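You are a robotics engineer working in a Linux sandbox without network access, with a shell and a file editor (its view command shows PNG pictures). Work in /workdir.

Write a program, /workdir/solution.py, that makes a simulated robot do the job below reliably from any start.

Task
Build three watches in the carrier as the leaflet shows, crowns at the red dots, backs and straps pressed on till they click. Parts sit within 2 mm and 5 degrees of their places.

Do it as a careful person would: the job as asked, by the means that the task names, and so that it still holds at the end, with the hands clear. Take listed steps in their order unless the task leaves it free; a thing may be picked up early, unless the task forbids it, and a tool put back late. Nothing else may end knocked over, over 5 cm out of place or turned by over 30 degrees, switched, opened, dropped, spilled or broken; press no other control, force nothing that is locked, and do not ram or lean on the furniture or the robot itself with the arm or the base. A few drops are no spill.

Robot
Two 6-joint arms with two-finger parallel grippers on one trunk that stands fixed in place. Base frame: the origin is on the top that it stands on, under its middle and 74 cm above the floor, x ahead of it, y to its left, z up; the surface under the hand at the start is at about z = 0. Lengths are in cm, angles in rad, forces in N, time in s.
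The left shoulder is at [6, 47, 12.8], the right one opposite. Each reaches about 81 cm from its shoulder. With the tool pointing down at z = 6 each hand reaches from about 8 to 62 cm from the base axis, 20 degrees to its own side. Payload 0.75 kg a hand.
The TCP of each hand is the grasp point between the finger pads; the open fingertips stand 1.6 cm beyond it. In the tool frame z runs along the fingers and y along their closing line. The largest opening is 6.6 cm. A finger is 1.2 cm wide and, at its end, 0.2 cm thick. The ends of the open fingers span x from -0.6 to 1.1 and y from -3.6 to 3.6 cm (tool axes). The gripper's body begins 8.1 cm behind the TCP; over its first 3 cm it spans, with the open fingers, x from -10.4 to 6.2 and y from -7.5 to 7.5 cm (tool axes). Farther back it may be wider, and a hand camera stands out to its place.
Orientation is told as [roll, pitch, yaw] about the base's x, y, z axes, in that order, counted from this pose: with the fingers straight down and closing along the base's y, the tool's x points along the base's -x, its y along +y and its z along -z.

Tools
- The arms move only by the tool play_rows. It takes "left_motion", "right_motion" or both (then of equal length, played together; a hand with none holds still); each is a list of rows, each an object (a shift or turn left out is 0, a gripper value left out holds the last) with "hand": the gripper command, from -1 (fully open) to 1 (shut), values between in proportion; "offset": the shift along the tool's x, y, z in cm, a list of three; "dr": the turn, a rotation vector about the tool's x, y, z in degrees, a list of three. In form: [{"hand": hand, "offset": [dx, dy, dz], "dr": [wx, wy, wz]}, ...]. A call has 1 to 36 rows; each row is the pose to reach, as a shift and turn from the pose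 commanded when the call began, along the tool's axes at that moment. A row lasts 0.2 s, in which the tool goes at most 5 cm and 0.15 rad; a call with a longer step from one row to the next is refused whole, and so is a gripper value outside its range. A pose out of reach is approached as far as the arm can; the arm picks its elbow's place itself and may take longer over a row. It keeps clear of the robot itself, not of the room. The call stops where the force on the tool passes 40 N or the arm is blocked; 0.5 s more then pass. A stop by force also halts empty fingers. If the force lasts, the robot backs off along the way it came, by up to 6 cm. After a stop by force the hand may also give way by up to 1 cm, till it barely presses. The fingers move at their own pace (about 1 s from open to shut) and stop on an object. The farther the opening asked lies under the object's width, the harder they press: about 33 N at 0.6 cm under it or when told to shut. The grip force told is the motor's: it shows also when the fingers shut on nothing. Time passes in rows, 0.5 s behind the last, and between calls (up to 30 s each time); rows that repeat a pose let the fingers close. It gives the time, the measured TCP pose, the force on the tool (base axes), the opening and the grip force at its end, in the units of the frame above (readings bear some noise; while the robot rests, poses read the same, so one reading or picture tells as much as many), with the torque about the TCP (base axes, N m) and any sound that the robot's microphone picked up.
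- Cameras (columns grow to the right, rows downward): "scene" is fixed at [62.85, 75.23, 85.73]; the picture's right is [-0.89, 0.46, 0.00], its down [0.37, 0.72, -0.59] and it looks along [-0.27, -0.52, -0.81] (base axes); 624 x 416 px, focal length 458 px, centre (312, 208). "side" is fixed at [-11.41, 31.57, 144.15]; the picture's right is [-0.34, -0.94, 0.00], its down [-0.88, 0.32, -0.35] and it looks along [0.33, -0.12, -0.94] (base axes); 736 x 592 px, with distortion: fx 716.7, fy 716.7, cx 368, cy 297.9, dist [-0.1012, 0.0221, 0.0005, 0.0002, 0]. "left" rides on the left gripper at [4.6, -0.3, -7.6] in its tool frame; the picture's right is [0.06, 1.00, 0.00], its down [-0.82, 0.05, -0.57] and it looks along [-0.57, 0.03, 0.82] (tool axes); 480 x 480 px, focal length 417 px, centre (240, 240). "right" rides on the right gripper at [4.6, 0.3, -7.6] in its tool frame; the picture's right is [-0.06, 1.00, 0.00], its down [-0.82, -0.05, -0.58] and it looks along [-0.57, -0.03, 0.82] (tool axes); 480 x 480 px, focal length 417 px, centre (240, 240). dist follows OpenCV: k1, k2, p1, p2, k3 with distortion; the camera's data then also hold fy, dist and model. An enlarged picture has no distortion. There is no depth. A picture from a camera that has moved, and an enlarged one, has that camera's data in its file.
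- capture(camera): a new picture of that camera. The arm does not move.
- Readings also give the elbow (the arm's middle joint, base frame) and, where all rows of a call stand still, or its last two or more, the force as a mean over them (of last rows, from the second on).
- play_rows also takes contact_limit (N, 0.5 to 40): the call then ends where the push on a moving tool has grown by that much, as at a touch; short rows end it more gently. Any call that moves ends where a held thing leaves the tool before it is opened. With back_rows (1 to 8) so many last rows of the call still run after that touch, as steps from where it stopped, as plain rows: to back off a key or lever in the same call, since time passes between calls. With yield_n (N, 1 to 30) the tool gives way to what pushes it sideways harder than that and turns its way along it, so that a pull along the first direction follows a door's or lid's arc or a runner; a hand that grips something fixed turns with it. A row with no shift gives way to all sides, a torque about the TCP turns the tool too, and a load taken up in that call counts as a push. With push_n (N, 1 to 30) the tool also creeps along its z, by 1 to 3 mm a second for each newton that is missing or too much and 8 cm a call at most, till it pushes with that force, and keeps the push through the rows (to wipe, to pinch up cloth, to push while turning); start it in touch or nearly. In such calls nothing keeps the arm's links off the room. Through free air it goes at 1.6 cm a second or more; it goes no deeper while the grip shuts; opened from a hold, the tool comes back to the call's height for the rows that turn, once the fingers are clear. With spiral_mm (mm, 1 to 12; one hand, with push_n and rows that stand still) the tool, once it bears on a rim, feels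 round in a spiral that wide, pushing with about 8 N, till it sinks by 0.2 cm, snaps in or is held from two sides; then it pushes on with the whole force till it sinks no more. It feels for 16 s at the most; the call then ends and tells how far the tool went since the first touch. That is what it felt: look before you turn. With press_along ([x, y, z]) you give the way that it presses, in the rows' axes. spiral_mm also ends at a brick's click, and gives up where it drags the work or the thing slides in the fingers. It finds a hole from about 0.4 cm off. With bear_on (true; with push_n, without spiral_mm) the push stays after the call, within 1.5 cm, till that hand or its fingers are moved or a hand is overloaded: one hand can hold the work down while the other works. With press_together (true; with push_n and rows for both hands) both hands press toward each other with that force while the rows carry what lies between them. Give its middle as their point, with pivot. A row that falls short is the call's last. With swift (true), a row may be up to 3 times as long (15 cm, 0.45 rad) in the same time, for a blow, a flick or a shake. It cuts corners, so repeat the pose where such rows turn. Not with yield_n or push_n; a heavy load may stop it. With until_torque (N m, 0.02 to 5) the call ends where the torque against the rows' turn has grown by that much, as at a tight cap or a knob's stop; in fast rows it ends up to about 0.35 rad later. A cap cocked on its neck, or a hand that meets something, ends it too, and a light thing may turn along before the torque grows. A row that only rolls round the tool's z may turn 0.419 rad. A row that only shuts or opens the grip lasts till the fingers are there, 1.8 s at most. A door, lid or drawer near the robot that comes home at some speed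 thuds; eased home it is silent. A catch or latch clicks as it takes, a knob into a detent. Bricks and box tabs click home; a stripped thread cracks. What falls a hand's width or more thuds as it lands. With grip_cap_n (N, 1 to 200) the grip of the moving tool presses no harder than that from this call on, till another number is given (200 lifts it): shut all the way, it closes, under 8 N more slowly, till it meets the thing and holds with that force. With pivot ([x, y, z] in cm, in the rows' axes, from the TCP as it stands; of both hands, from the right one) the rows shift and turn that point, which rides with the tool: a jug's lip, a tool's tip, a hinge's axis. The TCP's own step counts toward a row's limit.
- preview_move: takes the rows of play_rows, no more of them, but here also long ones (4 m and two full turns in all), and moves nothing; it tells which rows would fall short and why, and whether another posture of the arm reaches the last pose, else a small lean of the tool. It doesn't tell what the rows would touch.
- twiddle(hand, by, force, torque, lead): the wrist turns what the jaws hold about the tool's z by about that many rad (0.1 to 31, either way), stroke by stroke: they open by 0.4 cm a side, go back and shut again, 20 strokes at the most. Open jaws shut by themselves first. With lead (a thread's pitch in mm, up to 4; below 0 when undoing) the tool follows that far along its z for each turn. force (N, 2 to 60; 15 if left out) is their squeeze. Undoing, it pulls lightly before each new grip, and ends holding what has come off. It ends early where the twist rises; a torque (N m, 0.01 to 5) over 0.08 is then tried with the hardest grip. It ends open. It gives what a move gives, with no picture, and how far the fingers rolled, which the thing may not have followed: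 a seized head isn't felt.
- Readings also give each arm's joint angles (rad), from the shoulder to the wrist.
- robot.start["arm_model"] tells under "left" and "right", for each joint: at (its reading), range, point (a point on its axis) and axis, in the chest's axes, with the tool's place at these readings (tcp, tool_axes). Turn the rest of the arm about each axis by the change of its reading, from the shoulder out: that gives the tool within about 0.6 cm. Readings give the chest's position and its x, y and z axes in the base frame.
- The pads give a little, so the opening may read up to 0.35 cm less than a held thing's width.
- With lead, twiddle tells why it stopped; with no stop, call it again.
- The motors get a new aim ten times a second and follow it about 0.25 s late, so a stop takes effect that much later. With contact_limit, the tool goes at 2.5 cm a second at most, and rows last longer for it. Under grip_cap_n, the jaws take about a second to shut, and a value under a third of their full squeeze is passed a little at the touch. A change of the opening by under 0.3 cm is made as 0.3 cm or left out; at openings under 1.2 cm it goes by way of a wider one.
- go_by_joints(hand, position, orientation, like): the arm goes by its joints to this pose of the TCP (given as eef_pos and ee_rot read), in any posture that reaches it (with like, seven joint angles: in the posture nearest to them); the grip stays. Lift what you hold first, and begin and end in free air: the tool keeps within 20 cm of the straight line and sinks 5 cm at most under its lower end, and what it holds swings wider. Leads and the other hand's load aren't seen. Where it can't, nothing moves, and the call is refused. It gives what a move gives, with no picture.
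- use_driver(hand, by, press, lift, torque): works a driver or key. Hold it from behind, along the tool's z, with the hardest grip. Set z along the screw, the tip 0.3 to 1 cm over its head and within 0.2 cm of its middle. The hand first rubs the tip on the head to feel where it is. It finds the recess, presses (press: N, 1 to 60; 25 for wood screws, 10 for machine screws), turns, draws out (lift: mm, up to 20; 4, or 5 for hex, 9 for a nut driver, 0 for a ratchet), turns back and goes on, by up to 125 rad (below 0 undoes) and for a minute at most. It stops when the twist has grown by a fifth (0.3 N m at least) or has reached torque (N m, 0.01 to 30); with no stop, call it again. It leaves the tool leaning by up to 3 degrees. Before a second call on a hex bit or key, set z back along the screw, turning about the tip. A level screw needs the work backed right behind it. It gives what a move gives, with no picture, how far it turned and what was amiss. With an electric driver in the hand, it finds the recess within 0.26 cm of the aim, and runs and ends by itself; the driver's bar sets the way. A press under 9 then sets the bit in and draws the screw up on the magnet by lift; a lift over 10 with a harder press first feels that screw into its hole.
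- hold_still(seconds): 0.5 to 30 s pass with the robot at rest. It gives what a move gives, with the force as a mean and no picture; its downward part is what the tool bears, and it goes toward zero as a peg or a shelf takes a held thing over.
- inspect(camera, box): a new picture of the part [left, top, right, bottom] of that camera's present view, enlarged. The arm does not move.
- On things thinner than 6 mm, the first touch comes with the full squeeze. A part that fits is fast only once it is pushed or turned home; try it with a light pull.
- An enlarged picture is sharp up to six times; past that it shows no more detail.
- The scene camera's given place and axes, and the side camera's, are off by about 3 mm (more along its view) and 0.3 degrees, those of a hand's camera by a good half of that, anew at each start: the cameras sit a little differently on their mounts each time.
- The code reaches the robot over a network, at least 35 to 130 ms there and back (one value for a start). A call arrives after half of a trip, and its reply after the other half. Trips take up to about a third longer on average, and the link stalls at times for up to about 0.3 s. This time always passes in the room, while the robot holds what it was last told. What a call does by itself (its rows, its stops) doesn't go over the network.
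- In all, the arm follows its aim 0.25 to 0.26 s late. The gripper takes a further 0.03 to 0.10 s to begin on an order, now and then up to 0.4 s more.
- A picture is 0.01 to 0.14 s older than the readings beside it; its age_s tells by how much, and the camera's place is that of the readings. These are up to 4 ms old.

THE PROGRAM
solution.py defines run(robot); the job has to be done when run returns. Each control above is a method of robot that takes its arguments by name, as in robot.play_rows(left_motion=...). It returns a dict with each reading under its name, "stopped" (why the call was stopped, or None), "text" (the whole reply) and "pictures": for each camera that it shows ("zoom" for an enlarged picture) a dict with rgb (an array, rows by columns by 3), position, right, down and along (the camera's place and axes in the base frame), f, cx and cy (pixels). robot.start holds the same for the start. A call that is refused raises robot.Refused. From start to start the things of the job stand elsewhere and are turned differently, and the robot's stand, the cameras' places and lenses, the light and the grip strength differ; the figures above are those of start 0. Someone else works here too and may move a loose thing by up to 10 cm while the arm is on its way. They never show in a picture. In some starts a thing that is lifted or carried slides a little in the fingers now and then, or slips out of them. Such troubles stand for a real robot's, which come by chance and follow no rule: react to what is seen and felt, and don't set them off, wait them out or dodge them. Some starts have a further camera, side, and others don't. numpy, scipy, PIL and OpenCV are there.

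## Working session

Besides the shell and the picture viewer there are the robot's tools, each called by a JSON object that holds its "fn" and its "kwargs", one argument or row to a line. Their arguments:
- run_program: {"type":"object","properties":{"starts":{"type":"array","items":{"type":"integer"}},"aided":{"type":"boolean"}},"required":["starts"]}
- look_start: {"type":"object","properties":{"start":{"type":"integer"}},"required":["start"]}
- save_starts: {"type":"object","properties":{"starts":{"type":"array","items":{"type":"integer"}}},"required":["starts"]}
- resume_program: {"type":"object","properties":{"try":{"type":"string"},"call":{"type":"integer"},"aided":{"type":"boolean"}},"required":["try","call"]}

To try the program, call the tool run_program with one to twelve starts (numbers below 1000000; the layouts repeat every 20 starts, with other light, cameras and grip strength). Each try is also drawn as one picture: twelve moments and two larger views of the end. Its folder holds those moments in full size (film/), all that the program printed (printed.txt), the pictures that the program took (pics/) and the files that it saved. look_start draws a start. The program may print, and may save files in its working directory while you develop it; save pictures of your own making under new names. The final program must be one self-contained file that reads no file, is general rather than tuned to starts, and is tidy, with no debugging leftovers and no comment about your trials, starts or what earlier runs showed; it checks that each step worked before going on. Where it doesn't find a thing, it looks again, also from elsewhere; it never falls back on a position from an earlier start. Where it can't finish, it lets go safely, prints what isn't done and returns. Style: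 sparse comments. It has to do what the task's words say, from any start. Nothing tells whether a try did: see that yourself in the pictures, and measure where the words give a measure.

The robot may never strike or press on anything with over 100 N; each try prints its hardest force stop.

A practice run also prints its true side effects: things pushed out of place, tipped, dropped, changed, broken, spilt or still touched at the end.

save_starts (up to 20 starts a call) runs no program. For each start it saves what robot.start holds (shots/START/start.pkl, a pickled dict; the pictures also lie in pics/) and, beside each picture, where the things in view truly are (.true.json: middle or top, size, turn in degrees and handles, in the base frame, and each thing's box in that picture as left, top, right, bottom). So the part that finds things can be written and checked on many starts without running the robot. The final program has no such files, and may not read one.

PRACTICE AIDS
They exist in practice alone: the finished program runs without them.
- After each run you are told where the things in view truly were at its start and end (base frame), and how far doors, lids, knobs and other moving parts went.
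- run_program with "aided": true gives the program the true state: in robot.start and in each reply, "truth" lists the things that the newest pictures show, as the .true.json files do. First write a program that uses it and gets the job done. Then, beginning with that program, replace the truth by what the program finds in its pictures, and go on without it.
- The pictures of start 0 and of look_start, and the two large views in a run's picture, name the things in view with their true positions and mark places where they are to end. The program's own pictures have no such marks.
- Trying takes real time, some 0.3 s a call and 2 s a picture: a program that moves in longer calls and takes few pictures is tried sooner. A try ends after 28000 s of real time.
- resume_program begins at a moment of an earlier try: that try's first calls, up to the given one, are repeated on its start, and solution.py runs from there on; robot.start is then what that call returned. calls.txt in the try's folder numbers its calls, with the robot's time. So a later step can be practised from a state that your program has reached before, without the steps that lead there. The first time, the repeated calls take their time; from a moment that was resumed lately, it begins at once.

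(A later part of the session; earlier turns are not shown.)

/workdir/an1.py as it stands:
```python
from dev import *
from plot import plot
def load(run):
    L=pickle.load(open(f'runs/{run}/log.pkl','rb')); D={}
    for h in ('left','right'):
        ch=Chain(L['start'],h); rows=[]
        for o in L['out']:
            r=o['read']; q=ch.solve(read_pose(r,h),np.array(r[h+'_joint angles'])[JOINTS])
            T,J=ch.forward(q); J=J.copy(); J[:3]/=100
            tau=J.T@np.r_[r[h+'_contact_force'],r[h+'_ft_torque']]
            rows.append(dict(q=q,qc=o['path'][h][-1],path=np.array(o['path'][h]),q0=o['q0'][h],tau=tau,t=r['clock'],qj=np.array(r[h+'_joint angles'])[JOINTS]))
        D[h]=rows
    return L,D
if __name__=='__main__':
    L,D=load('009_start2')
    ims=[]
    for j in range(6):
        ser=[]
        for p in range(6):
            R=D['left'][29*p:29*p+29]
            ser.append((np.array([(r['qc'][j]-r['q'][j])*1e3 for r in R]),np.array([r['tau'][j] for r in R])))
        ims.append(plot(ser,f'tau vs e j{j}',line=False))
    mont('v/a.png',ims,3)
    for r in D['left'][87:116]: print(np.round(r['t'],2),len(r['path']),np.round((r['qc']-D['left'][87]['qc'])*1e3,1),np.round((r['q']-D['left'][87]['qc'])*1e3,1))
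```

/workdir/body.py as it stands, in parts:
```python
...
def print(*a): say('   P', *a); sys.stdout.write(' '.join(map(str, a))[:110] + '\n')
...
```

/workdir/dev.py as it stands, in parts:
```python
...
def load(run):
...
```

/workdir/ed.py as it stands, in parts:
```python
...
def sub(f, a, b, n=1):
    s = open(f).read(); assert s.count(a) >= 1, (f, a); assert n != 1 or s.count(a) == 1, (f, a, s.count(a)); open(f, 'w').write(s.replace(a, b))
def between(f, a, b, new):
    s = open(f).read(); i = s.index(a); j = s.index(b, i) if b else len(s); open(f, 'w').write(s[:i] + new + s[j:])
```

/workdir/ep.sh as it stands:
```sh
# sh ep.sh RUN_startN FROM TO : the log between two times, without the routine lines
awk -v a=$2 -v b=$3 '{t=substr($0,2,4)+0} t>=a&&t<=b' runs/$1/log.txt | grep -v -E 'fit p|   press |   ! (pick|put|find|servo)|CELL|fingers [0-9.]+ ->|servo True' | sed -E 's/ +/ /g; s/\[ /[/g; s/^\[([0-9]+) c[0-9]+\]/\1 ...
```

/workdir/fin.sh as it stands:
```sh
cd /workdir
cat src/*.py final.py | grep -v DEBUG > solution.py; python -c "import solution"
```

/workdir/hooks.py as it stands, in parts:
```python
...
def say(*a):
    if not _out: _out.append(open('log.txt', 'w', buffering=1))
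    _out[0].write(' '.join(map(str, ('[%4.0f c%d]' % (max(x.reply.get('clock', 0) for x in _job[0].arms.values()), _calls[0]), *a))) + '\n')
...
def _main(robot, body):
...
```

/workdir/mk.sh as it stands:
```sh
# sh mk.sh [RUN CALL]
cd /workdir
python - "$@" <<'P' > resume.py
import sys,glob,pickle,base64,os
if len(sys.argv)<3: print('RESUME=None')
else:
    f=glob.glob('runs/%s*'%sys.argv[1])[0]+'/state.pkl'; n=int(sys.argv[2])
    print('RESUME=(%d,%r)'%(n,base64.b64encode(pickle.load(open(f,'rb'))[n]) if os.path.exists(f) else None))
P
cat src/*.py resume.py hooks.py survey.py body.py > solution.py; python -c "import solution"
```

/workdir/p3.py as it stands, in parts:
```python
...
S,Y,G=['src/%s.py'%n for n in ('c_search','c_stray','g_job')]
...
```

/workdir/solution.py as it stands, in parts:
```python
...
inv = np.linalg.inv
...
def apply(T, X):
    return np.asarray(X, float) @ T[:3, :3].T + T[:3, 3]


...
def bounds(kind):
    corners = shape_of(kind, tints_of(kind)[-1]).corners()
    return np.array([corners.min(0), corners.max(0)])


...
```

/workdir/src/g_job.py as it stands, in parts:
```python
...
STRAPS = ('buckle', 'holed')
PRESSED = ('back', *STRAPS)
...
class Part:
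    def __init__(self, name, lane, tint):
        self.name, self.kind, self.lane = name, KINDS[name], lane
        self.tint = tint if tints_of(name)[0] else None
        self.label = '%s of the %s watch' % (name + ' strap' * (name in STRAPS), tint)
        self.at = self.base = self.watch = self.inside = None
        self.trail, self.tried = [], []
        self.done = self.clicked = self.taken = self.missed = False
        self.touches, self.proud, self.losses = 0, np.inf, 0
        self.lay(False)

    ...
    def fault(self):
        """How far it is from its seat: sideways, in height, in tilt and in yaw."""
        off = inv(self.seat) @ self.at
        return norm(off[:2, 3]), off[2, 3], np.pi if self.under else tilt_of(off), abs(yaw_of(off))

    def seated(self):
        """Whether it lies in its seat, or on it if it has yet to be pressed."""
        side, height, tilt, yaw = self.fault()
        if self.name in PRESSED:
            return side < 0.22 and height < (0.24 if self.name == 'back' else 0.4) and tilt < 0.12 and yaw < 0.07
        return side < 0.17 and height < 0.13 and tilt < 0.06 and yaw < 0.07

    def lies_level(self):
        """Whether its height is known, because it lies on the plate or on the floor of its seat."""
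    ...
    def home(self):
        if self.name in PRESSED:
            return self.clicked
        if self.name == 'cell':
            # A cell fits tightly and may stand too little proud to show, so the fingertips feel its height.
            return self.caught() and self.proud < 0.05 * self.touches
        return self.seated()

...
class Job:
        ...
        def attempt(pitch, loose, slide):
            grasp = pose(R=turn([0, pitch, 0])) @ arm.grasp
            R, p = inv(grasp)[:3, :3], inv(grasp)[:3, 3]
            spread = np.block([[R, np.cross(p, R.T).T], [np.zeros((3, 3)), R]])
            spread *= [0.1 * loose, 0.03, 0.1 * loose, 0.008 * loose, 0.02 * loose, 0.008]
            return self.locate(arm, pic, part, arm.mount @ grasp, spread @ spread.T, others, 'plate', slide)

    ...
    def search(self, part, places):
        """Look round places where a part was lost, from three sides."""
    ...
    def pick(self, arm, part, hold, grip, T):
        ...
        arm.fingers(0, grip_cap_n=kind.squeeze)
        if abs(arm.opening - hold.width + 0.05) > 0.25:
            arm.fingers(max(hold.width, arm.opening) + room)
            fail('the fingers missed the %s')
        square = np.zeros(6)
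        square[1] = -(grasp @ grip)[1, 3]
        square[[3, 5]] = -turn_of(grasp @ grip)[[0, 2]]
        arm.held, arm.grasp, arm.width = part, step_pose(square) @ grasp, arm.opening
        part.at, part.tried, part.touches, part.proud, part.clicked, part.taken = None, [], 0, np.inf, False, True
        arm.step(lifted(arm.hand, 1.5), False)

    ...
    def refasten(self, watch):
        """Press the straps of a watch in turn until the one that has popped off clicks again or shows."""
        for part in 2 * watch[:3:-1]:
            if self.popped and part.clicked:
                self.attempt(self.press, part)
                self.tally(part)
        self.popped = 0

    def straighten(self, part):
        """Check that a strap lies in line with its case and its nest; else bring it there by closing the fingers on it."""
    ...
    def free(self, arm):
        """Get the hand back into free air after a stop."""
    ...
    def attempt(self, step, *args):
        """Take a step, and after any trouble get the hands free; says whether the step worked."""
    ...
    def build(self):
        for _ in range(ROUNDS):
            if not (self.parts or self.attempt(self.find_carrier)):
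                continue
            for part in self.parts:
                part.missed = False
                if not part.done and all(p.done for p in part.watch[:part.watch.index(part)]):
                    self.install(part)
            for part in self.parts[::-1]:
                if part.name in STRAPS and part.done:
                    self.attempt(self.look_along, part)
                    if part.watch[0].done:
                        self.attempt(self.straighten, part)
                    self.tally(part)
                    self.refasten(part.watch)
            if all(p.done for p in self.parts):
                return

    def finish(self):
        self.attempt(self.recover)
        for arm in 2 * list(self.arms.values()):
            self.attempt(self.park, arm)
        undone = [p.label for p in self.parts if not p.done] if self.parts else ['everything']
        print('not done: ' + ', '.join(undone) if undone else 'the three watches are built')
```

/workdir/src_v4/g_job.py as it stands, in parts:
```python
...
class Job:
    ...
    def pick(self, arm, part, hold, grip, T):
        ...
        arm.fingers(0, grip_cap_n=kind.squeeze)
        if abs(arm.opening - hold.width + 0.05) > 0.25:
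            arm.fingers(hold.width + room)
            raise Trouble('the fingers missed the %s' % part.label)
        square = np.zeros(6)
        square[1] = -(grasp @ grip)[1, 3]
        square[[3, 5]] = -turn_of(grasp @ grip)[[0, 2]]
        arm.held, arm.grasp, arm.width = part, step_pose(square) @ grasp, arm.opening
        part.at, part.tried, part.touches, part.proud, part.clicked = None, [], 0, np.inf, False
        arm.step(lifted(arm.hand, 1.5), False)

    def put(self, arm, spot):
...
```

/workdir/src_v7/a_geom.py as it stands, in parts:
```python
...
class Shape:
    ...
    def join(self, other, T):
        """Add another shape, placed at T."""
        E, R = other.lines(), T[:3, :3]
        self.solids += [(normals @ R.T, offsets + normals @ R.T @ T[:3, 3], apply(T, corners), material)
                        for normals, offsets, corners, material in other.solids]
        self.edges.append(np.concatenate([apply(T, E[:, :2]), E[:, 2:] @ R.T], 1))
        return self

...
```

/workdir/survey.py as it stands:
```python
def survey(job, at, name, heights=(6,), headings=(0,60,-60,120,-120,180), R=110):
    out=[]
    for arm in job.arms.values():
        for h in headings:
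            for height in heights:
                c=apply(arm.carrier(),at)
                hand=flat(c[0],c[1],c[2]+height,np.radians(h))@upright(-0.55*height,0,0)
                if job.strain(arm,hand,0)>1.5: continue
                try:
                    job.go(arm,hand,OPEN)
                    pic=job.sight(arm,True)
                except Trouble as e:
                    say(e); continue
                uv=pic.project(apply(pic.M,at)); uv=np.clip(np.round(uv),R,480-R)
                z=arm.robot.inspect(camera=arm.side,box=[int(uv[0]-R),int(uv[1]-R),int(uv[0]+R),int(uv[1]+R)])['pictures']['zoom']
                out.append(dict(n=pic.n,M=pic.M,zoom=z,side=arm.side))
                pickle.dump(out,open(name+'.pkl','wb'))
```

```bash
cd /workdir && sed -n 120,200p hooks.py; tail -25 runs/051_start110/log.txt | cut -c1-220; cat an15.py | head -50
```

```text
_attempt = Job.attempt
def _attempt2(self, step, *args):
    def wrapped(*a):
        try: step(*a)
        except ValueError: say(traceback.format_exc()); raise
    return _attempt(self, wrapped, *args)
Job.attempt = _attempt2
class _Robot:
    def __init__(self, r):
        self.r = r; self.start = r.start; self.Refused = r.Refused
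        if RESUME: _calls[0] = RESUME[0]
        if not all(s in r.start.get('pictures', {}) for s in ('left', 'right')):
            self.start = dict(r.start); self.start.update(self.hold_still(seconds=1.0))
            self.start['pictures'] = {s: self.capture(camera=s)['pictures'][s] for s in ('left', 'right')}
            self.start['arm_model'] = r.start['arm_model']
    def __getattr__(self, name):
        def call(**k):
            drop = False
            if name == 'play_rows' and _armed[0]:
                arm = _armed[0]; key = arm.side + '_motion'
                if key in k and len(k[key]) > 6:
                    n = int(_rng.integers(2, len(k[key]) - 1)); rows = [dict(r) for r in k[key][:n + 2]]
                    rows[n - 1]['hand'] = float(1 - (arm.opening + 0.7) / 3.3); k = dict(k, **{key: rows}); _armed[0] = None; drop = True
            reply = getattr(self.r, name)(**k); _calls[0] += 1
            if drop: reply = dict(reply, stopped='HARNESS drop')
            return reply
        return call
_shoot = Job.shoot; _sweep = [0]
def _shoot2(self, *a, **k):
    _sweep[0] += 1
    if _sweep[0] > SHOTS: raise SystemError('too many views')
    return _shoot(self, *a, **k)
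Job.shoot = _shoot2; SHOTS = 50
_recover = Job.recover
def _truth(job, name=None):
    r = job.arms['left'].robot.r; seen = {}
    for cam in ('scene', 'side', 'left', 'right'):
        try: t = r.capture(camera=cam).get('truth') or []; _calls[0] += 1
        except Exception: continue
        for x in (t['things'] if isinstance(t, dict) and 'things' in t else t): seen[x['name'], tuple(x.get('centre', ()))] = x
    key = {'holed': 'holed', 'buckle': 'buckle', 'back': 'back', 'case': 'case', 'board': 'board', 'cell': 'cell', None: ''}[name]
    _last_truth[0] = [x for x in seen.values() if key in x['name']]
    return ['%s %s y%s t%s' % (x['name'].split()[0], x.get('centre'), x.get('yaw'), x.get('tilt')) for x in seen.values() if key in x['name']]
_part = [None]
def _recover2(self, blind=False):
    _recover(self, blind); part = _part[0]
    if TRUTH and part and part.at is None: say('  TRUTH', part.name, '; '.join(_truth(self, part.name)), 'trail', np.round(part.trail).tolist())
Job.recover = _recover2; TRUTH = False
_STATES = {}
def _save(job):
    _STATES[_calls[0]] = pickle.dumps(dict(
        parts=[(p.name, p.lane, p.tint, p.at, p.trail, p.done) for p in job.parts], carrier=job.carrier, tints=job.tints,
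        arms={s: {k: getattr(a, k) for k in ('levels', 'carriers', 'mounts', 'trim', 'sent', 'parked', 'mount', 'socket')} for s, a in job.arms.items()}))
    pickle.dump(_STATES, open('state.pkl', 'wb'))
def _restore(job, data):
    d = pickle.loads(data); job.carrier = d['carrier']; job.prepare(d['tints'])
    for p, (name, lane, tint, at, last, done) in zip(job.parts, d['parts']): p.at, p.trail, p.done, p.taken, p.clicked = at, last, done, at is not None, done and name in PRESSED; done and p.fix()
    for s, a in job.arms.items(): a.__dict__.update(d['arms'][s])
_install = Job.install
def _install2(self, part):
    _part[0] = part; _sweep[0] = 0; _save(self); part.fake = _rng.random() < FLIP and not part.taken; part.lay(part.under and not part.fake)
    try: _install(self, part)
    except SystemError as e: say('   ! GAVE UP', part.label, e, '; '.join(_truth(self, part.name))); print('gave up', part.label)
    _sweep[0] = -99; _save(self)
Job.install = _install2
def _main(robot, body):
    job = _job[0] = Job(_Robot(robot))
    try:
        if RESUME and RESUME[1]:
            import base64; _restore(job, base64.b64decode(RESUME[1])); job.find_carrier = lambda: None
        body(job)
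    except BaseException:
        say(traceback.format_exc()); sys.stdout.write(traceback.format_exc()[-300:])
    finally:
        print('real', time.time() - _T0)
[1286 c904]     fit p331 holed share 1.00 n 207 err 0.42 moved [ 0.   -0.03 -0.03] [-0.6 -0.3  0.5]
[1286 c904]  ALONG p331 holed black [ 0.   -0.03 -0.03] [-0.6 -0.3  0.5] case [-0.04  0.03 -0.  ] [-0.  -0.  -0.3] True
[1299 c907]     fit p332 carrier share 0.81 n 108 err 0.58 moved [ 0.34  0.44 -0.04] [ 0.8 -1.1 -0. ]
[1299 c907]     fit p332 carrier share 0.90 n 106 err 0.59 moved [-0.    0.01  0.03] [-0.1  0.  -0. ]
[1299 c907]     fit p332 watch share 0.85 n 51 err 0.56 moved [-0.01  0.   -0.  ] [0.  0.  0.1]
[1299 c907]     fit p332 holed share 0.86 n 146 err 0.37 moved [-0.01  0.02 -0.  ] [-0.2  0.2 -0.3]
[1299 c907]  ALONG p332 holed pink [-0.01  0.02 -0.  ] [-0.2  0.2 -0.3] case [ 0.03 -0.02  0.  ] [ 0.   0.  -0.1] True
[1302 c909]     fit p333 carrier share 0.75 n 145 err 0.51 moved [ 0.01 -0.04 -0.02] [-0.1 -0.1 -0.1]
[1302 c909]     fit p333 carrier share 0.74 n 143 err 0.52 moved [ 0.  0. -0.] [ 0. -0.  0.]
[1302 c909]     fit p333 watch share 0.97 n 88 err 0.58 moved [ 0.   -0.03  0.  ] [0. 0. 0.]
[1302 c909]     fit p333 buckle share 0.99 n 127 err 0.27 moved [-0.01 -0.02 -0.04] [1.  0.2 1.3]
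[1302 c909]  ALONG p333 buckle white [-0.01 -0.02 -0.04] [1.  0.2 1.3] case [ 0.04 -0.05  0.  ] [ 0.  -0.   0.5] True
[1316 c912]     fit p334 carrier share 0.74 n 115 err 0.49 moved [-0.23 -0.06  0.03] [-0.7  0.1  0.2]
[1316 c912]     fit p334 carrier share 0.76 n 112 err 0.49 moved [-0.    0.   -0.04] [-0.1  0.1  0. ]
[1316 c912]     fit p334 watch share 0.66 n 23 err 0.44 moved [ 0.02 -0.08 -0.  ] [ 0.  -0.   0.2]
[1316 c912]     fit p334 watch share 0.65 n 23 err 0.41 moved [ 0.03 -0.07 -0.02] [ 0.6 -0.7  0.1]
[1316 c912]     fit p334 buckle share 0.95 n 123 err 0.46 moved [ 0.03 -0.02 -0.05] [ 1.6 -0.3 -1. ]
[1316 c912]  ALONG p334 buckle black [ 0.03 -0.02 -0.05] [ 1.6 -0.3 -1. ] case [-0.04  0.03 -0.  ] [-0.  -0.  -0.3] True
[1328 c915]     fit p335 carrier share 0.87 n 250 err 0.48 moved [-0.04 -0.03  0.14] [0.1 0.3 0.2]
[1328 c915]     fit p335 carrier share 0.91 n 233 err 0.45 moved [-0. -0. -0.] [0. 0. 0.]
[1328 c915]     fit p335 watch share 0.92 n 56 err 0.54 moved [ 0.02  0.03 -0.  ] [-0. -0.  0.]
[1328 c915]     fit p335 buckle share 0.97 n 126 err 0.27 moved [-0.02  0.02 -0.06] [ 1.5 -0.4 -0.2]
[1328 c915]  ALONG p335 buckle pink [-0.02  0.02 -0.06] [ 1.5 -0.4 -0.2] case [0.05 0.01 0.  ] [ 0.   0.  -0.1] True
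[1333 c916]    P the three watches are built
[1333 c916]    P real 1623.3512032032013
from an1 import *
ims=[]
DD=[load(run) for run in ('016_start2','016_start25')]
for j in range(6):
  ser=[]
  for L,D in DD:
    for h in ('left','right'):
      x=[];y=[]
      for k in range(50,len(L['out'])):
        a,b=D[h][k-1],D[h][k]; o=L['out'][k]
        if o['it']==0 and j in(1,2,4): continue
        e=b['path'][-2 if o['kind']!=2 else -1][j]
        x.append((e-a['q'][j])*1e3); y.append((b['q'][j]-a['q'][j])*1e3)
      x=np.array(x); y=np.array(y); ser.append((x,y))
  ims.append(plot(ser,f'dq vs edge aim - q, j{j}',line=False,w=620,h=480))
mont('v/a.png',ims,3)
```

```bash
cd /workdir && cat > sk.py <<'E'
import re,glob,sys,numpy as np
def nums(s): return [float(x) for x in re.findall(r'-?\d+\.?\d*',s)]
rows=[]
for d in sorted(sum((glob.glob('runs/%s*'%r) for r in sys.argv[1:]),[])):
    try: L=open(d+'/log.txt').read().split('\n')
    except: continue
    last=None; cur={}
    for l in L:
        m=re.search(r'seen p\d+ (buckle|holed) (\[.*\]) True',l)
        if m: v=nums(m[2]); k=-4.55 if m[1]=='buckle' else 5.95; last=(m[1],v[0]-k*np.radians(v[5]))
        m=re.search(r'ALONG p\d+ (buckle|holed) (\w+) (\[.*?\] \[.*?\]) case (\[.*\])',l)
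        if m:
            v=nums(m[3]); c=nums(m[4]); k=-4.55 if m[1]=='buckle' else 5.95; kk=k+2.35*np.sign(k)
            s=v[0]-k*np.radians(v[5]); 
            e=cur.setdefault((m[1],m[2]),[last[1] if last else np.nan]); e.append(s); e.append(s+c[0]-kk*np.radians(c[5])); last=None
    for k,e in cur.items(): rows.append((d[5:],k,e))
A=np.array([[e[0],e[1],e[-2],e[-1]] for _,k,e in rows])
print(len(A),'std',np.nanstd(A,0).round(3),'mean',np.nanmean(A,0).round(3)); ok=~np.isnan(A).any(1)
print(np.corrcoef(A[ok].T).round(2))
for (d,k,e),a in zip(rows,A):
    if np.nanmax(np.abs(a))>0.13: print(d,k,np.round(a,2),len(e)//2)
E
python sk.py 050 051
```

```text
110 std [0.058 0.068 0.074 0.098] mean [-0.003 -0.007 -0.     0.003]
[[1.   0.71 0.47 0.34]
 [0.71 1.   0.6  0.45]
 [0.47 0.6  1.   0.71]
 [0.34 0.45 0.71 1.  ]]
050_start100 ('buckle', 'pink') [-0.04 -0.02 -0.13 -0.27] 2
050_start100 ('buckle', 'white') [-0.01 -0.07 -0.07 -0.16] 2
050_start100 ('holed', 'pink') [-0.14 -0.14 -0.14 -0.05] 2
050_start101 ('buckle', 'pink') [0.02 0.04 0.12 0.13] 4
050_start101 ('buckle', 'black') [-0.    0.06  0.09  0.14] 4
050_start101 ('holed', 'pink') [0.02 0.06 0.08 0.16] 2
050_start102 ('buckle', 'black') [ 0.14  0.05 -0.12 -0.12] 4
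050_start102 ('holed', 'pink') [0.08 0.11 0.09 0.15] 4
050_start102 ('holed', 'black') [-0.01 -0.05 -0.08 -0.13] 4
050_start103 ('buckle', 'black') [0.13 0.15 0.15 0.02] 4
050_start103 ('buckle', 'white') [-0.06 -0.14 -0.04 -0.02] 4
050_start103 ('holed', 'black') [0.08 0.05 0.05 0.15] 4
050_start104 ('buckle', 'black') [-0.14 -0.1  -0.08 -0.03] 4
050_start104 ('buckle', 'white') [ 0.02  0.07 -0.16 -0.26] 5
050_start105 ('buckle', 'pink') [0.05 0.06 0.05 0.14] 2
050_start107 ('holed', 'white') [ 0.02  0.05 -0.05 -0.14] 5
050_start108 ('buckle', 'pink') [ 0.01 -0.02  0.16  0.1 ] 5
050_start108 ('buckle', 'black') [ 0.03 -0.06 -0.06 -0.23] 3
051_start110 ('buckle', 'white') [0.06 0.1  0.09 0.19] 2
051_start112 ('buckle', 'pink') [-0.01  0.    0.11  0.18] 5
051_start115 ('buckle', 'pink') [-0.04 -0.03 -0.08 -0.14] 2
051_start115 ('buckle', 'black') [-0.16 -0.12 -0.14 -0.25] 2
051_start115 ('buckle', 'white') [-0.21 -0.19 -0.18 -0.15] 2
051_start115 ('holed', 'black') [ 0.03 -0.08 -0.08  0.13] 2
051_start116 ('buckle', 'black') [-0.18 -0.26  0.1   0.01] 13
051_start116 ('holed', 'white') [ 0.03 -0.05  0.2   0.  ] 4
051_start118 ('holed', 'pink') [0.   0.23 0.22 0.25] 3
051_start119 ('holed', 'pink') [-0.09 -0.06 -0.08 -0.13] 2
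```

```bash
cd /workdir && for r in 051_start115 051_start116 050_start104 050_start100; do echo $r; grep -E 'servo|seen p[0-9]+ (buckle|holed)|picked (buckle|holed)' runs/$r/log.txt | grep -B3 -E 'seen p[0-9]+ (buckle|holed).*True' | grep -v '^--' | sed -E 's/ +/ /g' | cut -c1-120 | head -24 | awk 'NR%4!=1'; done
```

```text
051_start115
[1110 c825] servo True p334 [-0.04 -0.02 0.07] [-0.3 0.3 -0.1] r 38
[1112 c827] servo True p335 [ 0. -0.06 0.02] [-0.3 -0. -0.2] r 38
[1117 c831] seen p336 buckle [-0.02 0.04 0.18] [ 1.7 0.2 -0.2] True
[1168 c866] servo True p347 [ 0.01 -0.01 0.14] [ 0.1 -0.5 -0. ] r 52
[1170 c868] servo True p348 [0.02 0.14 0.16] [-0. -0.2 -0.2] r 52
[1174 c872] seen p349 buckle [-0.02 0.12 0.14] [ 1.7 0.2 -1.7] True
[1222 c904] servo True p358 [ 0.03 -0.01 0.05] [-0.9 0. -0.1] r 45
[1225 c908] servo True p360 [-0.09 -0.05 0.16] [-0.6 -0.4 0.1] r 45
[1230 c912] seen p361 buckle [ 0.04 -0.12 0.2 ] [ 1.2 -0.6 -3.2] True
[1322 c981] servo True p382 [ 0.04 -0.01 0. ] [ 0.5 -0.4 0. ] r 45
[1324 c983] servo True p383 [-0.04 0.06 0.14] [-0.1 0.2 0.4] r 45
[1328 c987] seen p384 holed [-0. -0.11 0.26] [-1.1 -0.2 0.1] True
[1381 c1020] servo True p393 [0. 0.02 0.09] [ 0.6 -0.3 -0.3] r 57
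[1383 c1022] servo True p394 [-0.01 -0.01 -0.1 ] [-0. 0.4 -0.2] r 56
[1388 c1026] seen p395 holed [ 0.01 -0.03 0.1 ] [-0.6 -0.1 -0.2] True
[1442 c1058] servo True p404 [ 0.05 -0.06 0.03] [-0.1 -0.1 0.2] r 50
[1443 c1060] servo True p405 [-0.03 -0.01 0.12] [ 0.1 0.4 -0.2] r 50
[1448 c1064] seen p406 holed [ 0. -0.14 0.29] [-1.2 -0. 0.2] True
051_start116
[ 897 c645] servo True p236 [-0.03 0. 0.08] [ 0.4 -0.3 0. ] r 45
[ 899 c647] servo True p237 [ 0.04 -0.05 0.2 ] [ 0.2 -0.1 -0.3] r 46
[ 904 c651] seen p238 buckle [0.02 0.1 0.15] [2. 0. 0.4] True
[ 996 c708] servo True p255 [-0.06 0.02 -0.06] [0.1 0.2 0.2] r 45
[ 997 c710] servo True p256 [-0.02 0.05 0.08] [-0.1 -0.2 0.1] r 46
[1002 c714] seen p257 buckle [0.07 0.01 0.15] [ 1.6 0.3 -3.2] True
[1056 c746] servo True p267 [-0.02 -0.04 -0.11] [-0.2 -0.2 -0.2] r 52
[1057 c748] servo True p268 [-0.03 0.04 0.14] [ 0.2 -0.5 -0.3] r 53
[1062 c752] seen p269 buckle [0. 0.1 0.2] [ 1.4 0.4 -1.1] True
[1116 c785] servo True p279 [-0.02 -0.06 -0.08] [-0.3 0.2 -0.1] r 51
[1117 c787] servo True p280 [-0.05 -0. -0.02] [ 0. 0.8 -0.4] r 51
[1122 c791] seen p281 holed [-0. -0.09 0.24] [-1.1 0.4 -0.5] True
[1224 c854] servo True p301 [-0.04 0.06 0.06] [ 0.4 -0.7 0.1] r 51
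[1227 c856] servo True p302 [0.05 0.02 0.09] [0. 0.6 0.3] r 51
[1232 c860] seen p303 holed [ 0. 0.08 -0.03] [-1.7 -0.1 -0.1] True
[1410 c982] servo True p329 [-0.02 -0.02 0.06] [-0.1 -0.1 0.3] r 46
[1411 c984] servo True p330 [-0.05 -0.04 0.09] [-0. -0.1 -0. ] r 46
[1417 c988] seen p331 buckle [0.09 0.01 0.16] [ 0.2 0.2 -0.4] True
050_start104
[1018 c752] servo True p288 [-0. -0.01 0.07] [0.5 0.3 0.3] r 45
[1023 c758] servo True p291 [ 0.09 0. -0.1 ] [0.4 0.5 0. ] r 45
[1028 c762] seen p292 buckle [ 0. -0. 0.08] [1.1 0.3 0.5] True
[1197 c875] servo True p327 [-0. 0.03 0.01] [-0.1 0.3 0.1] r 45
[1198 c877] servo True p328 [0. 0.04 0.06] [0. 0.2 0.1] r 45
[1203 c881] seen p329 buckle [0. 0.06 0.17] [ 1.5 0.1 -1.7] True
[1258 c917] servo True p339 [-0.04 0.03 0.05] [-0.1 -0.2 0.4] r 52
[1259 c919] servo True p340 [-0.08 -0.01 -0.05] [-0.2 -0.1 0. ] r 52
[1264 c923] seen p341 buckle [ 0.02 -0.18 0.14] [ 1.3 -0.1 0. ] True
[1428 c1055] servo True p381 [-0.04 -0.04 -0.07] [ 0.3 0.1 -0.1] r 52
[1429 c1057] servo True p382 [-0.02 -0.11 0.15] [-0.1 -1. -0.3] r 52
[1434 c1061] seen p383 buckle [ 0.03 -0.01 0.17] [ 1.5 0.1 -1.4] True
[1488 c1096] servo True p393 [-0. -0.08 0.01] [-0.4 -0. 0.1] r 51
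[1490 c1098] servo True p394 [-0.11 -0.09 -0.07] [0. 0.7 0.2] r 51
[1495 c1102] seen p395 holed [ 0.01 -0.08 0.19] [-1. 0.1 0.7] True
[1595 c1166] servo True p414 [ 0.03 -0.01 0.04] [ 0.3 -0.1 0.3] r 51
[1597 c1168] servo True p415 [-0.09 -0.01 0.04] [0. 1. 0.3] r 51
[1602 c1172] seen p416 holed [0.03 0.07 0.1 ] [-1. 0.4 0.3] True
050_start100
[ 820 c595] servo True p222 [-0.07 -0. -0.06] [ 0. -0.6 0. ] r 54
[ 821 c597] servo True p223 [-0.04 0.1 0.11] [-0.2 -0.1 -0.1] r 54
[ 826 c601] seen p224 buckle [0.01 0.04 0.09] [ 0.9 0.1 -0.6] True
[ 988 c708] servo True p257 [-0. 0.04 -0.03] [-0.1 0.4 -0.2] r 37
[ 990 c710] servo True p258 [ 0.01 -0.03 -0.03] [ 0.2 -0.1 -0.3] r 37
[ 995 c714] seen p259 buckle [ 0.01 -0.06 0.08] [1.6 0.5 0.6] True
[1091 c773] servo True p277 [-0.05 0.04 0.04] [0.4 0.3 0.2] r 44
[1093 c775] servo True p278 [ 0.11 0.06 -0.04] [ 0.1 -0.4 -0.3] r 44
[1098 c779] seen p279 buckle [0.01 0.05 0.19] [ 1.6 0.1 -0.3] True
[1168 c824] servo False p292 [0.03 0.08 0.16] [-0.8 0.2 -0.5] r 59
[1172 c828] servo True p294 [ 0.02 0.13 -0.06] [0.1 0.5 0.2] r 59
[1177 c832] seen p295 holed [-0.02 -0.04 0.2 ] [-1. -0.1 1.2] True
[1296 c902] servo True p315 [-0.01 0.03 0.03] [ 0.1 0.3 -0. ] r 44
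[1298 c904] servo True p316 [-0.03 0.04 0.01] [ 0.2 0.3 -0. ] r 44
[1303 c908] seen p317 holed [-0.02 -0.1 0.26] [-1.2 0.9 -0.2] True
[1393 c960] servo True p333 [ 0.04 -0.02 0.05] [-0.6 -0.5 -0.3] r 50
[1395 c962] servo True p334 [-0.06 -0. 0.11] [-0.1 0.5 0. ] r 50
[1400 c966] seen p335 holed [ 0.01 -0.07 0.24] [-1.1 0.2 -1. ] True
```

```bash
cd /workdir && cp -r src src_v8 && cat > e4.py <<'E'
from ed import *
f='src/g_job.py'
between(f,"    def straighten(self, part):","    def free(self, arm):","")
E
cat ed.py
```

```text
import re
def sub(f, a, b, n=1):
    s = open(f).read(); assert s.count(a) >= 1, (f, a); assert n != 1 or s.count(a) == 1, (f, a, s.count(a)); open(f, 'w').write(s.replace(a, b))
def between(f, a, b, new):
    s = open(f).read(); i = s.index(a); j = s.index(b, i) if b else len(s); open(f, 'w').write(s[:i] + new + s[j:])
```

```bash
cd /workdir && cat > e4.py <<'E'
from ed import *
f='src/g_job.py'
between(f,"    def straighten(self, part):","    def free(self, arm):","")
sub(f,"""                    if part.watch[0].done:
                        self.attempt(self.straighten, part)
""","")
sub(f,"""        side, height, tilt, yaw = self.fault()
        if self.name in PRESSED:
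""","""        side, height, tilt, yaw = self.fault()
        # A strap keeps the skew with which it clicks home.
        if self.name in STRAPS and abs(apply(inv(self.seat) @ self.at, self.middle)[0]) > 0.11 + 0.015 * self.taken:
            return False
        if self.name in PRESSED:
""")
sub(f,"""        self.done = self.clicked = self.taken = self.missed = False
        self.touches, self.proud, self.losses = 0, np.inf, 0
""","""        self.done = self.clicked = self.missed = False
        self.taken, self.touches, self.proud, self.losses = 0, 0, np.inf, 0
""")
sub(f,"""        part.at, part.tried, part.touches, part.proud, part.clicked, part.taken = None, [], 0, np.inf, False, True
""","""        part.at, part.tried, part.touches, part.proud, part.clicked = None, [], 0, np.inf, False
        part.taken += 1
""")
E
python e4.py && grep -n "taken" src/*.py hooks.py | cut -c1-170; python - <<'E'
import sys; sys.path.insert(0,'/workdir')
import os; os.system('cd /workdir; sh fin.sh; python lint.py')
import solution as S
print(S.bounds('buckle'), S.bounds('holed'))
E
grep -n "pop" runs/045_start85/log.txt runs/044_start65/log.txt | cut -c1-200
```

```text
src/c_search.py:146:    """By how much the holed strap scene[0] is to be shifted, where one hole was taken for the next."""
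src/g_job.py:91:        self.taken, self.touches, self.proud, self.losses = 0, 0, np.inf, 0
src/g_job.py:123:        if self.name in STRAPS and abs(apply(inv(self.seat) @ self.at, self.middle)[0]) > 0.11 + 0.015 * self.taken:
src/g_job.py:289:        """Fit the carrier in a picture that was taken after a long move."""
src/g_job.py:380:        """Whether a pose is no picture on the leaflet, no part already known and none that was taken away since."""
src/g_job.py:428:        waiting = [W for old in self.shots if part.taken and part.name in old.found for W in self.sightings(old, part)]
src/g_job.py:447:                    if part.taken and norm(apply(seat, part.middle)[:2] - xy) < 8:
src/g_job.py:459:        """Settle how a dropped part lies, from two pictures taken close by; gives its pose and the last picture."""
src/g_job.py:515:        if T is None and part.taken:
src/g_job.py:517:        for guess in self.laid_out(part) if T is None and not part.taken else ():
src/g_job.py:557:        taken = [apply(p.at, p.middle) for p in self.parts if p.at is not None and not p.done and p is not part]
src/g_job.py:559:        return [T for T in spots if all(norm(apply(T, part.middle) - at) > 7 for at in taken)] or spots
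src/g_job.py:695:        part.taken += 1
hooks.py:176:    for p, (name, lane, tint, at, last, done) in zip(job.parts, d['parts']): p.at, p.trail, p.done, p.taken, p.clicked = at, last, done, at is not None, done
hooks.py:180:    _part[0] = part; _sweep[0] = 0; _save(self); part.fake = _rng.random() < FLIP and not part.taken; part.lay(part.under and not part.fake)
undefined set()
unused {'_'} {'__init__', 'run'} set()
attrs {('startswith', 861), ('startswith', 504), ('startswith', 876), ('split', 490), ('endswith', 489)}
long []
[[-1.37  -9.15   0.07 ]
 [ 1.37  -0.025  0.8  ]] [[-1.091  0.025  0.07 ]
 [ 1.091 11.87   0.603]]
runs/045_start85/log.txt:1206:[1582 c1125]    EVENT  ['heard: snap, pop']
runs/044_start65/log.txt:1470:[1862 c1210]    EVENT  ['heard: snap, pop']
```

```bash
cd /workdir && sh ep.sh 045_start85 1490 1680 | head -40; python - <<'E'
import pickle
print(sorted(pickle.load(open('/workdir/runs/045_start85/state.pkl','rb')))[-8:])
E
sed -n 1120,1132p runs/045_start85/calls.txt | cut -c1-150
```

```text
1504 EVENT stopped in row 5 (left hand): the held thing left the tool; the commanded pose is now the []
1504 P the left arm was stopped: stopped in row 5 (left hand): the held thing left the tool; the commanded pose is now the measure
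1509 TRUTH holed black [23.7, 4.1, 1.2] y-89.0 t1; white [33.4, -26.5, 1.3] y-78.0 t0; pink [38.3, -8.1, 2.1] y-91.0 t0 trail [[24
1512 strays p408 holed known [24. 4.2] 1.39 [24.08 4.05 1.41 -91.66] t4; 0.96 [22.58 4.02 2.1 -90.89] t8; 0.87 [26.85 4. 1.32 -91.
1519 strays p409 holed known [24.1 4.1] 
1519 strays p410 holed known [24.1 4.1] 0.99 [23.94 4.36 1.18 -92.37] t3
1519 pair p410 holed 1.18 [24.01 4.32 0.93 -92.02] t2
1519 pair p410 holed 1.18 [24.01 4.31 0.93 -92.02] t2
1519 pair p410 holed 1.14 [24.24 4.3 0.92 -92.02] t4
1519 EXAMINED p410 holed [24.01 4.31 0.93 -92.02] t2
1526 SIDE p412 holed
1526 FOUND holed strap black [-4.15 -12.13 -0.57 0.37] p412
1549 picked holed strap black left heading 90 lean 0 opening 2.15 8.8 [-0.02 0. 0.01] [0. 0.2 -0. ]
1560 seen p420 holed [0.02 -0.19 0.33] [-1.7 -0.1 0. ] True
1560 put seat
1582 EVENT ['heard: snap, pop']
1586 seen p423 holed [-0.04 -0.19 -0.04] [-0.2 0. -0.1] True
1586 pressed holed strap black True
1586 INSTALL holed strap black True real 1625 MB 199
1595 FOUND holed strap white [28.08 -28.33 1.23 -78.59] p424
1609 picked holed strap white right heading 90 lean 6 opening 2.15 9.3 [-0.08 0. -0.06] [-0. -0.4 -0. ]
1624 seen p431 holed [-0.01 -0.06 0.19] [-1.1 -0.1 0. ] True
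1624 put seat
1639 EVENT ['heard: snap']
1644 seen p434 holed [0.05 -0.06 -0.13] [-0.6 0.8 0. ] True
1644 pressed holed strap white True
1644 INSTALL holed strap white True real 1681 MB 199
1655 LOOKED p435 -8.0 [True, True, True, True, True, True]
1658 LOOKED p436 0.0 [True, True, True, True, True, True]
1670 LOOKED p437 8.0 [True, True, True, True, True, True]
1677 P the three watches are built
1677 P real 1705.3930037021637
[661, 695, 733, 891, 939, 1004, 1129, 1167]
1120 1573.8 s play_rows
1121 1575.4 s play_rows
1122 1577.0 s play_rows
1123 1578.6 s play_rows
1124 1580.1 s play_rows
1125 1581.5 s play_rows
1126 1583.1 s play_rows
1127 1584.7 s play_rows
1128 1586.5 s play_rows
1129 1586.5 s capture
1130 1592.2 s play_rows
1131 1594.9 s play_rows
1132 1595.0 s capture
```

```bash
cd /workdir && cat > body.py <<'E'
VERBOSE=True; SHOTS=60; TRUTH=True
def print(*a): say('   P', *a); sys.stdout.write(' '.join(map(str, a))[:110] + '\n')
def body(job):
    job.popped = 1
    try:
        job.refasten([p for p in job.parts if p.tint == 'black'][0].watch)
        job.build()
    finally: job.finish()
def run(robot): _main(robot, body)
E
sh mk.sh 045_start85 1129
```

```text
(no output)
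```

{"fn": "resume_program", "kwargs": {
  "try": "045_start85",
  "call": 1129,
  "aided": true
}}

```text
start 85: the program ran to its end; ended at 1793 s after 127 calls; force stops 0; side effects: none; picture: runs/053_start85/film.png
truly, at the start (base frame, cm): black watch case middle [30.9, 50.4, 0.5], turned 108.0 degrees; framed main board middle [41.9, 35.3, 1.5], turned -82.0 degrees; silver watch cell middle [34.4, 34.3, 1.5], turned -82.0 degrees; white watch case middle [26.1, 21.3, 0.5], turned 179.0 degrees; framed main board middle [42.9, 27.9, 1.5], turned -82.0 degrees; silver watch cell middle [35.4, 26.9, 1.5], turned -82.0 degrees; pink watch case middle [21.4, 33.3, 0.5], turned -114.0 degrees; framed main board middle [44.0, 20.5, 1.5], turned -82.0 degrees; silver watch cell middle [36.4, 19.4, 1.5], turned -82.0 degrees; black back cover middle [23.1, -43.4, 1.6], turned -78.0 degrees; black buckle strap middle [35.0, -40.3, 1.4], turned -78.0 degrees; black holed strap middle [37.2, -44.6, 1.3], turned -78.0 degrees; white back cover middle [20.0, -28.7, 1.6], turned -78.0 degrees; white buckle strap middle [31.2, -22.3, 1.4], turned -78.0 degrees; white holed strap middle [33.4, -26.5, 1.3], turned -78.0 degrees; pink back cover middle [21.6, -36.1, 1.6], turned -78.0 degrees
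truly, at the end (base frame, cm): black watch case middle [30.0, 7.9, 1.9], turned -90.0 degrees; framed main board middle [30.0, -8.0, 1.9], turned -90.0 degrees; silver watch cell middle [29.7, -8.0, 2.0], turned -90.0 degrees; white watch case middle [30.0, -0.2, 1.9], turned -90.0 degrees; framed main board middle [30.0, 0.0, 1.9], turned -90.0 degrees; silver watch cell middle [29.6, 0.0, 2.0], turned -91.0 degrees; pink watch case middle [30.0, -8.2, 1.9], turned -90.0 degrees; framed main board middle [29.9, 8.1, 1.9], turned -90.0 degrees; silver watch cell middle [29.5, 8.1, 2.0], turned -90.0 degrees; black back cover middle [30.0, 8.0, 2.6], turned -90.0 degrees; black buckle strap middle [23.0, 7.9, 2.2], turned -88.0 degrees; black holed strap middle [38.2, 8.0, 2.1], turned -90.0 degrees; white back cover middle [30.0, 0.0, 2.6], turned -90.0 degrees; white buckle strap middle [23.0, 0.0, 2.2], turned -90.0 degrees; white holed strap middle [38.2, 0.0, 2.1], turned -90.0 degrees; pink back cover middle [30.0, -8.0, 2.6], turned -90.0 degrees
the three watches are built
real 1463.2441358566284
```

```bash
cd /workdir && sh ep.sh 053_start85 0 2000 | head -40
```

```text
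1612 ALONG p3 holed black [-0.07 -0.04 0.01] [0. 0. -0.2] case [-0.02 -0.01 -0. ] [-0. -0. -0.1] True
1612 pressed holed strap black True popped 1
1632 EVENT ['heard: pop']
1637 ALONG p6 buckle black [0. -0.21 -0.04] [1.1 0. 1.3] case [-0.02 -0.01 -0. ] [-0. -0. -0.1] True
1637 pressed buckle strap black True popped 2
1654 EVENT ['heard: snap']
1660 ALONG p9 holed black [-0.07 -0.04 0.01] [-0.1 0.1 -0.4] case [-0.02 -0.01 -0. ] [-0. -0. -0.1] True
1660 pressed holed strap black True popped 1
1674 EVENT ['heard: snap']
1679 seen p12 case [0.03 0.06 -0.05] [0.4 0.1 -1.1] True
1679 ALONG p12 buckle black [0. -0. 0.] [-0. -0. -0.] case [-0.04 -0.06 -0. ] [0. -0. -0.2] True
1679 pressed buckle strap black True popped 0
1691 FOUND holed strap white [28.11 -28.31 1.2 -78.57] p14
1706 picked holed strap white right heading 90 lean 6 opening 2.15 8.0 [-0.14 0. -0.11] [-0. -0.3 -0. ]
1724 seen p22 holed [-0.02 -0.07 0.2 ] [-1.1 0.1 0.5] True
1724 put seat
1742 EVENT ['heard: snap']
1754 ALONG p26 holed white [-0. 0. -0.] [-0. -0. -0.] case [0.04 -0.03 0. ] [0. -0. -0.] True
1754 pressed holed strap white True popped 0
1754 INSTALL holed strap white True real 1431 MB 150
1757 ALONG p27 holed white [0. -0. 0.] [-0. 0. -0.] case [0.04 -0.05 0. ] [0. -0. 0.] True
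1768 ALONG p28 holed black [0. 0. 0.] [0. -0. -0.] case [-0.04 -0.07 -0. ] [0. -0. -0.1] True
1779 ALONG p29 holed pink [0. 0. 0.] [-0. 0. 0.] case [0.04 -0.01 0. ] [0. -0. -0.2] True
1783 ALONG p30 buckle white [0. 0. 0.] [-0. 0. 0.] case [0.05 -0.04 0. ] [0. -0. -0.1] True
1785 ALONG p31 buckle black [-0. 0. -0.] [-0. 0. -0.] case [-0.03 -0.03 -0. ] [0. -0. 0.3] True
1788 ALONG p32 buckle pink [0. 0. -0.] [0. 0. -0.] case [0.04 0.02 0. ] [0. -0. -0.2] True
1793 P the three watches are built
1793 P real 1463.2441358566284
```

```bash
cd /workdir && sed 's/TRUTH=True/TRUTH=False/' body_main.py > body_un.py && cp body_un.py body.py && sh mk.sh
```

```text
(no output)
```

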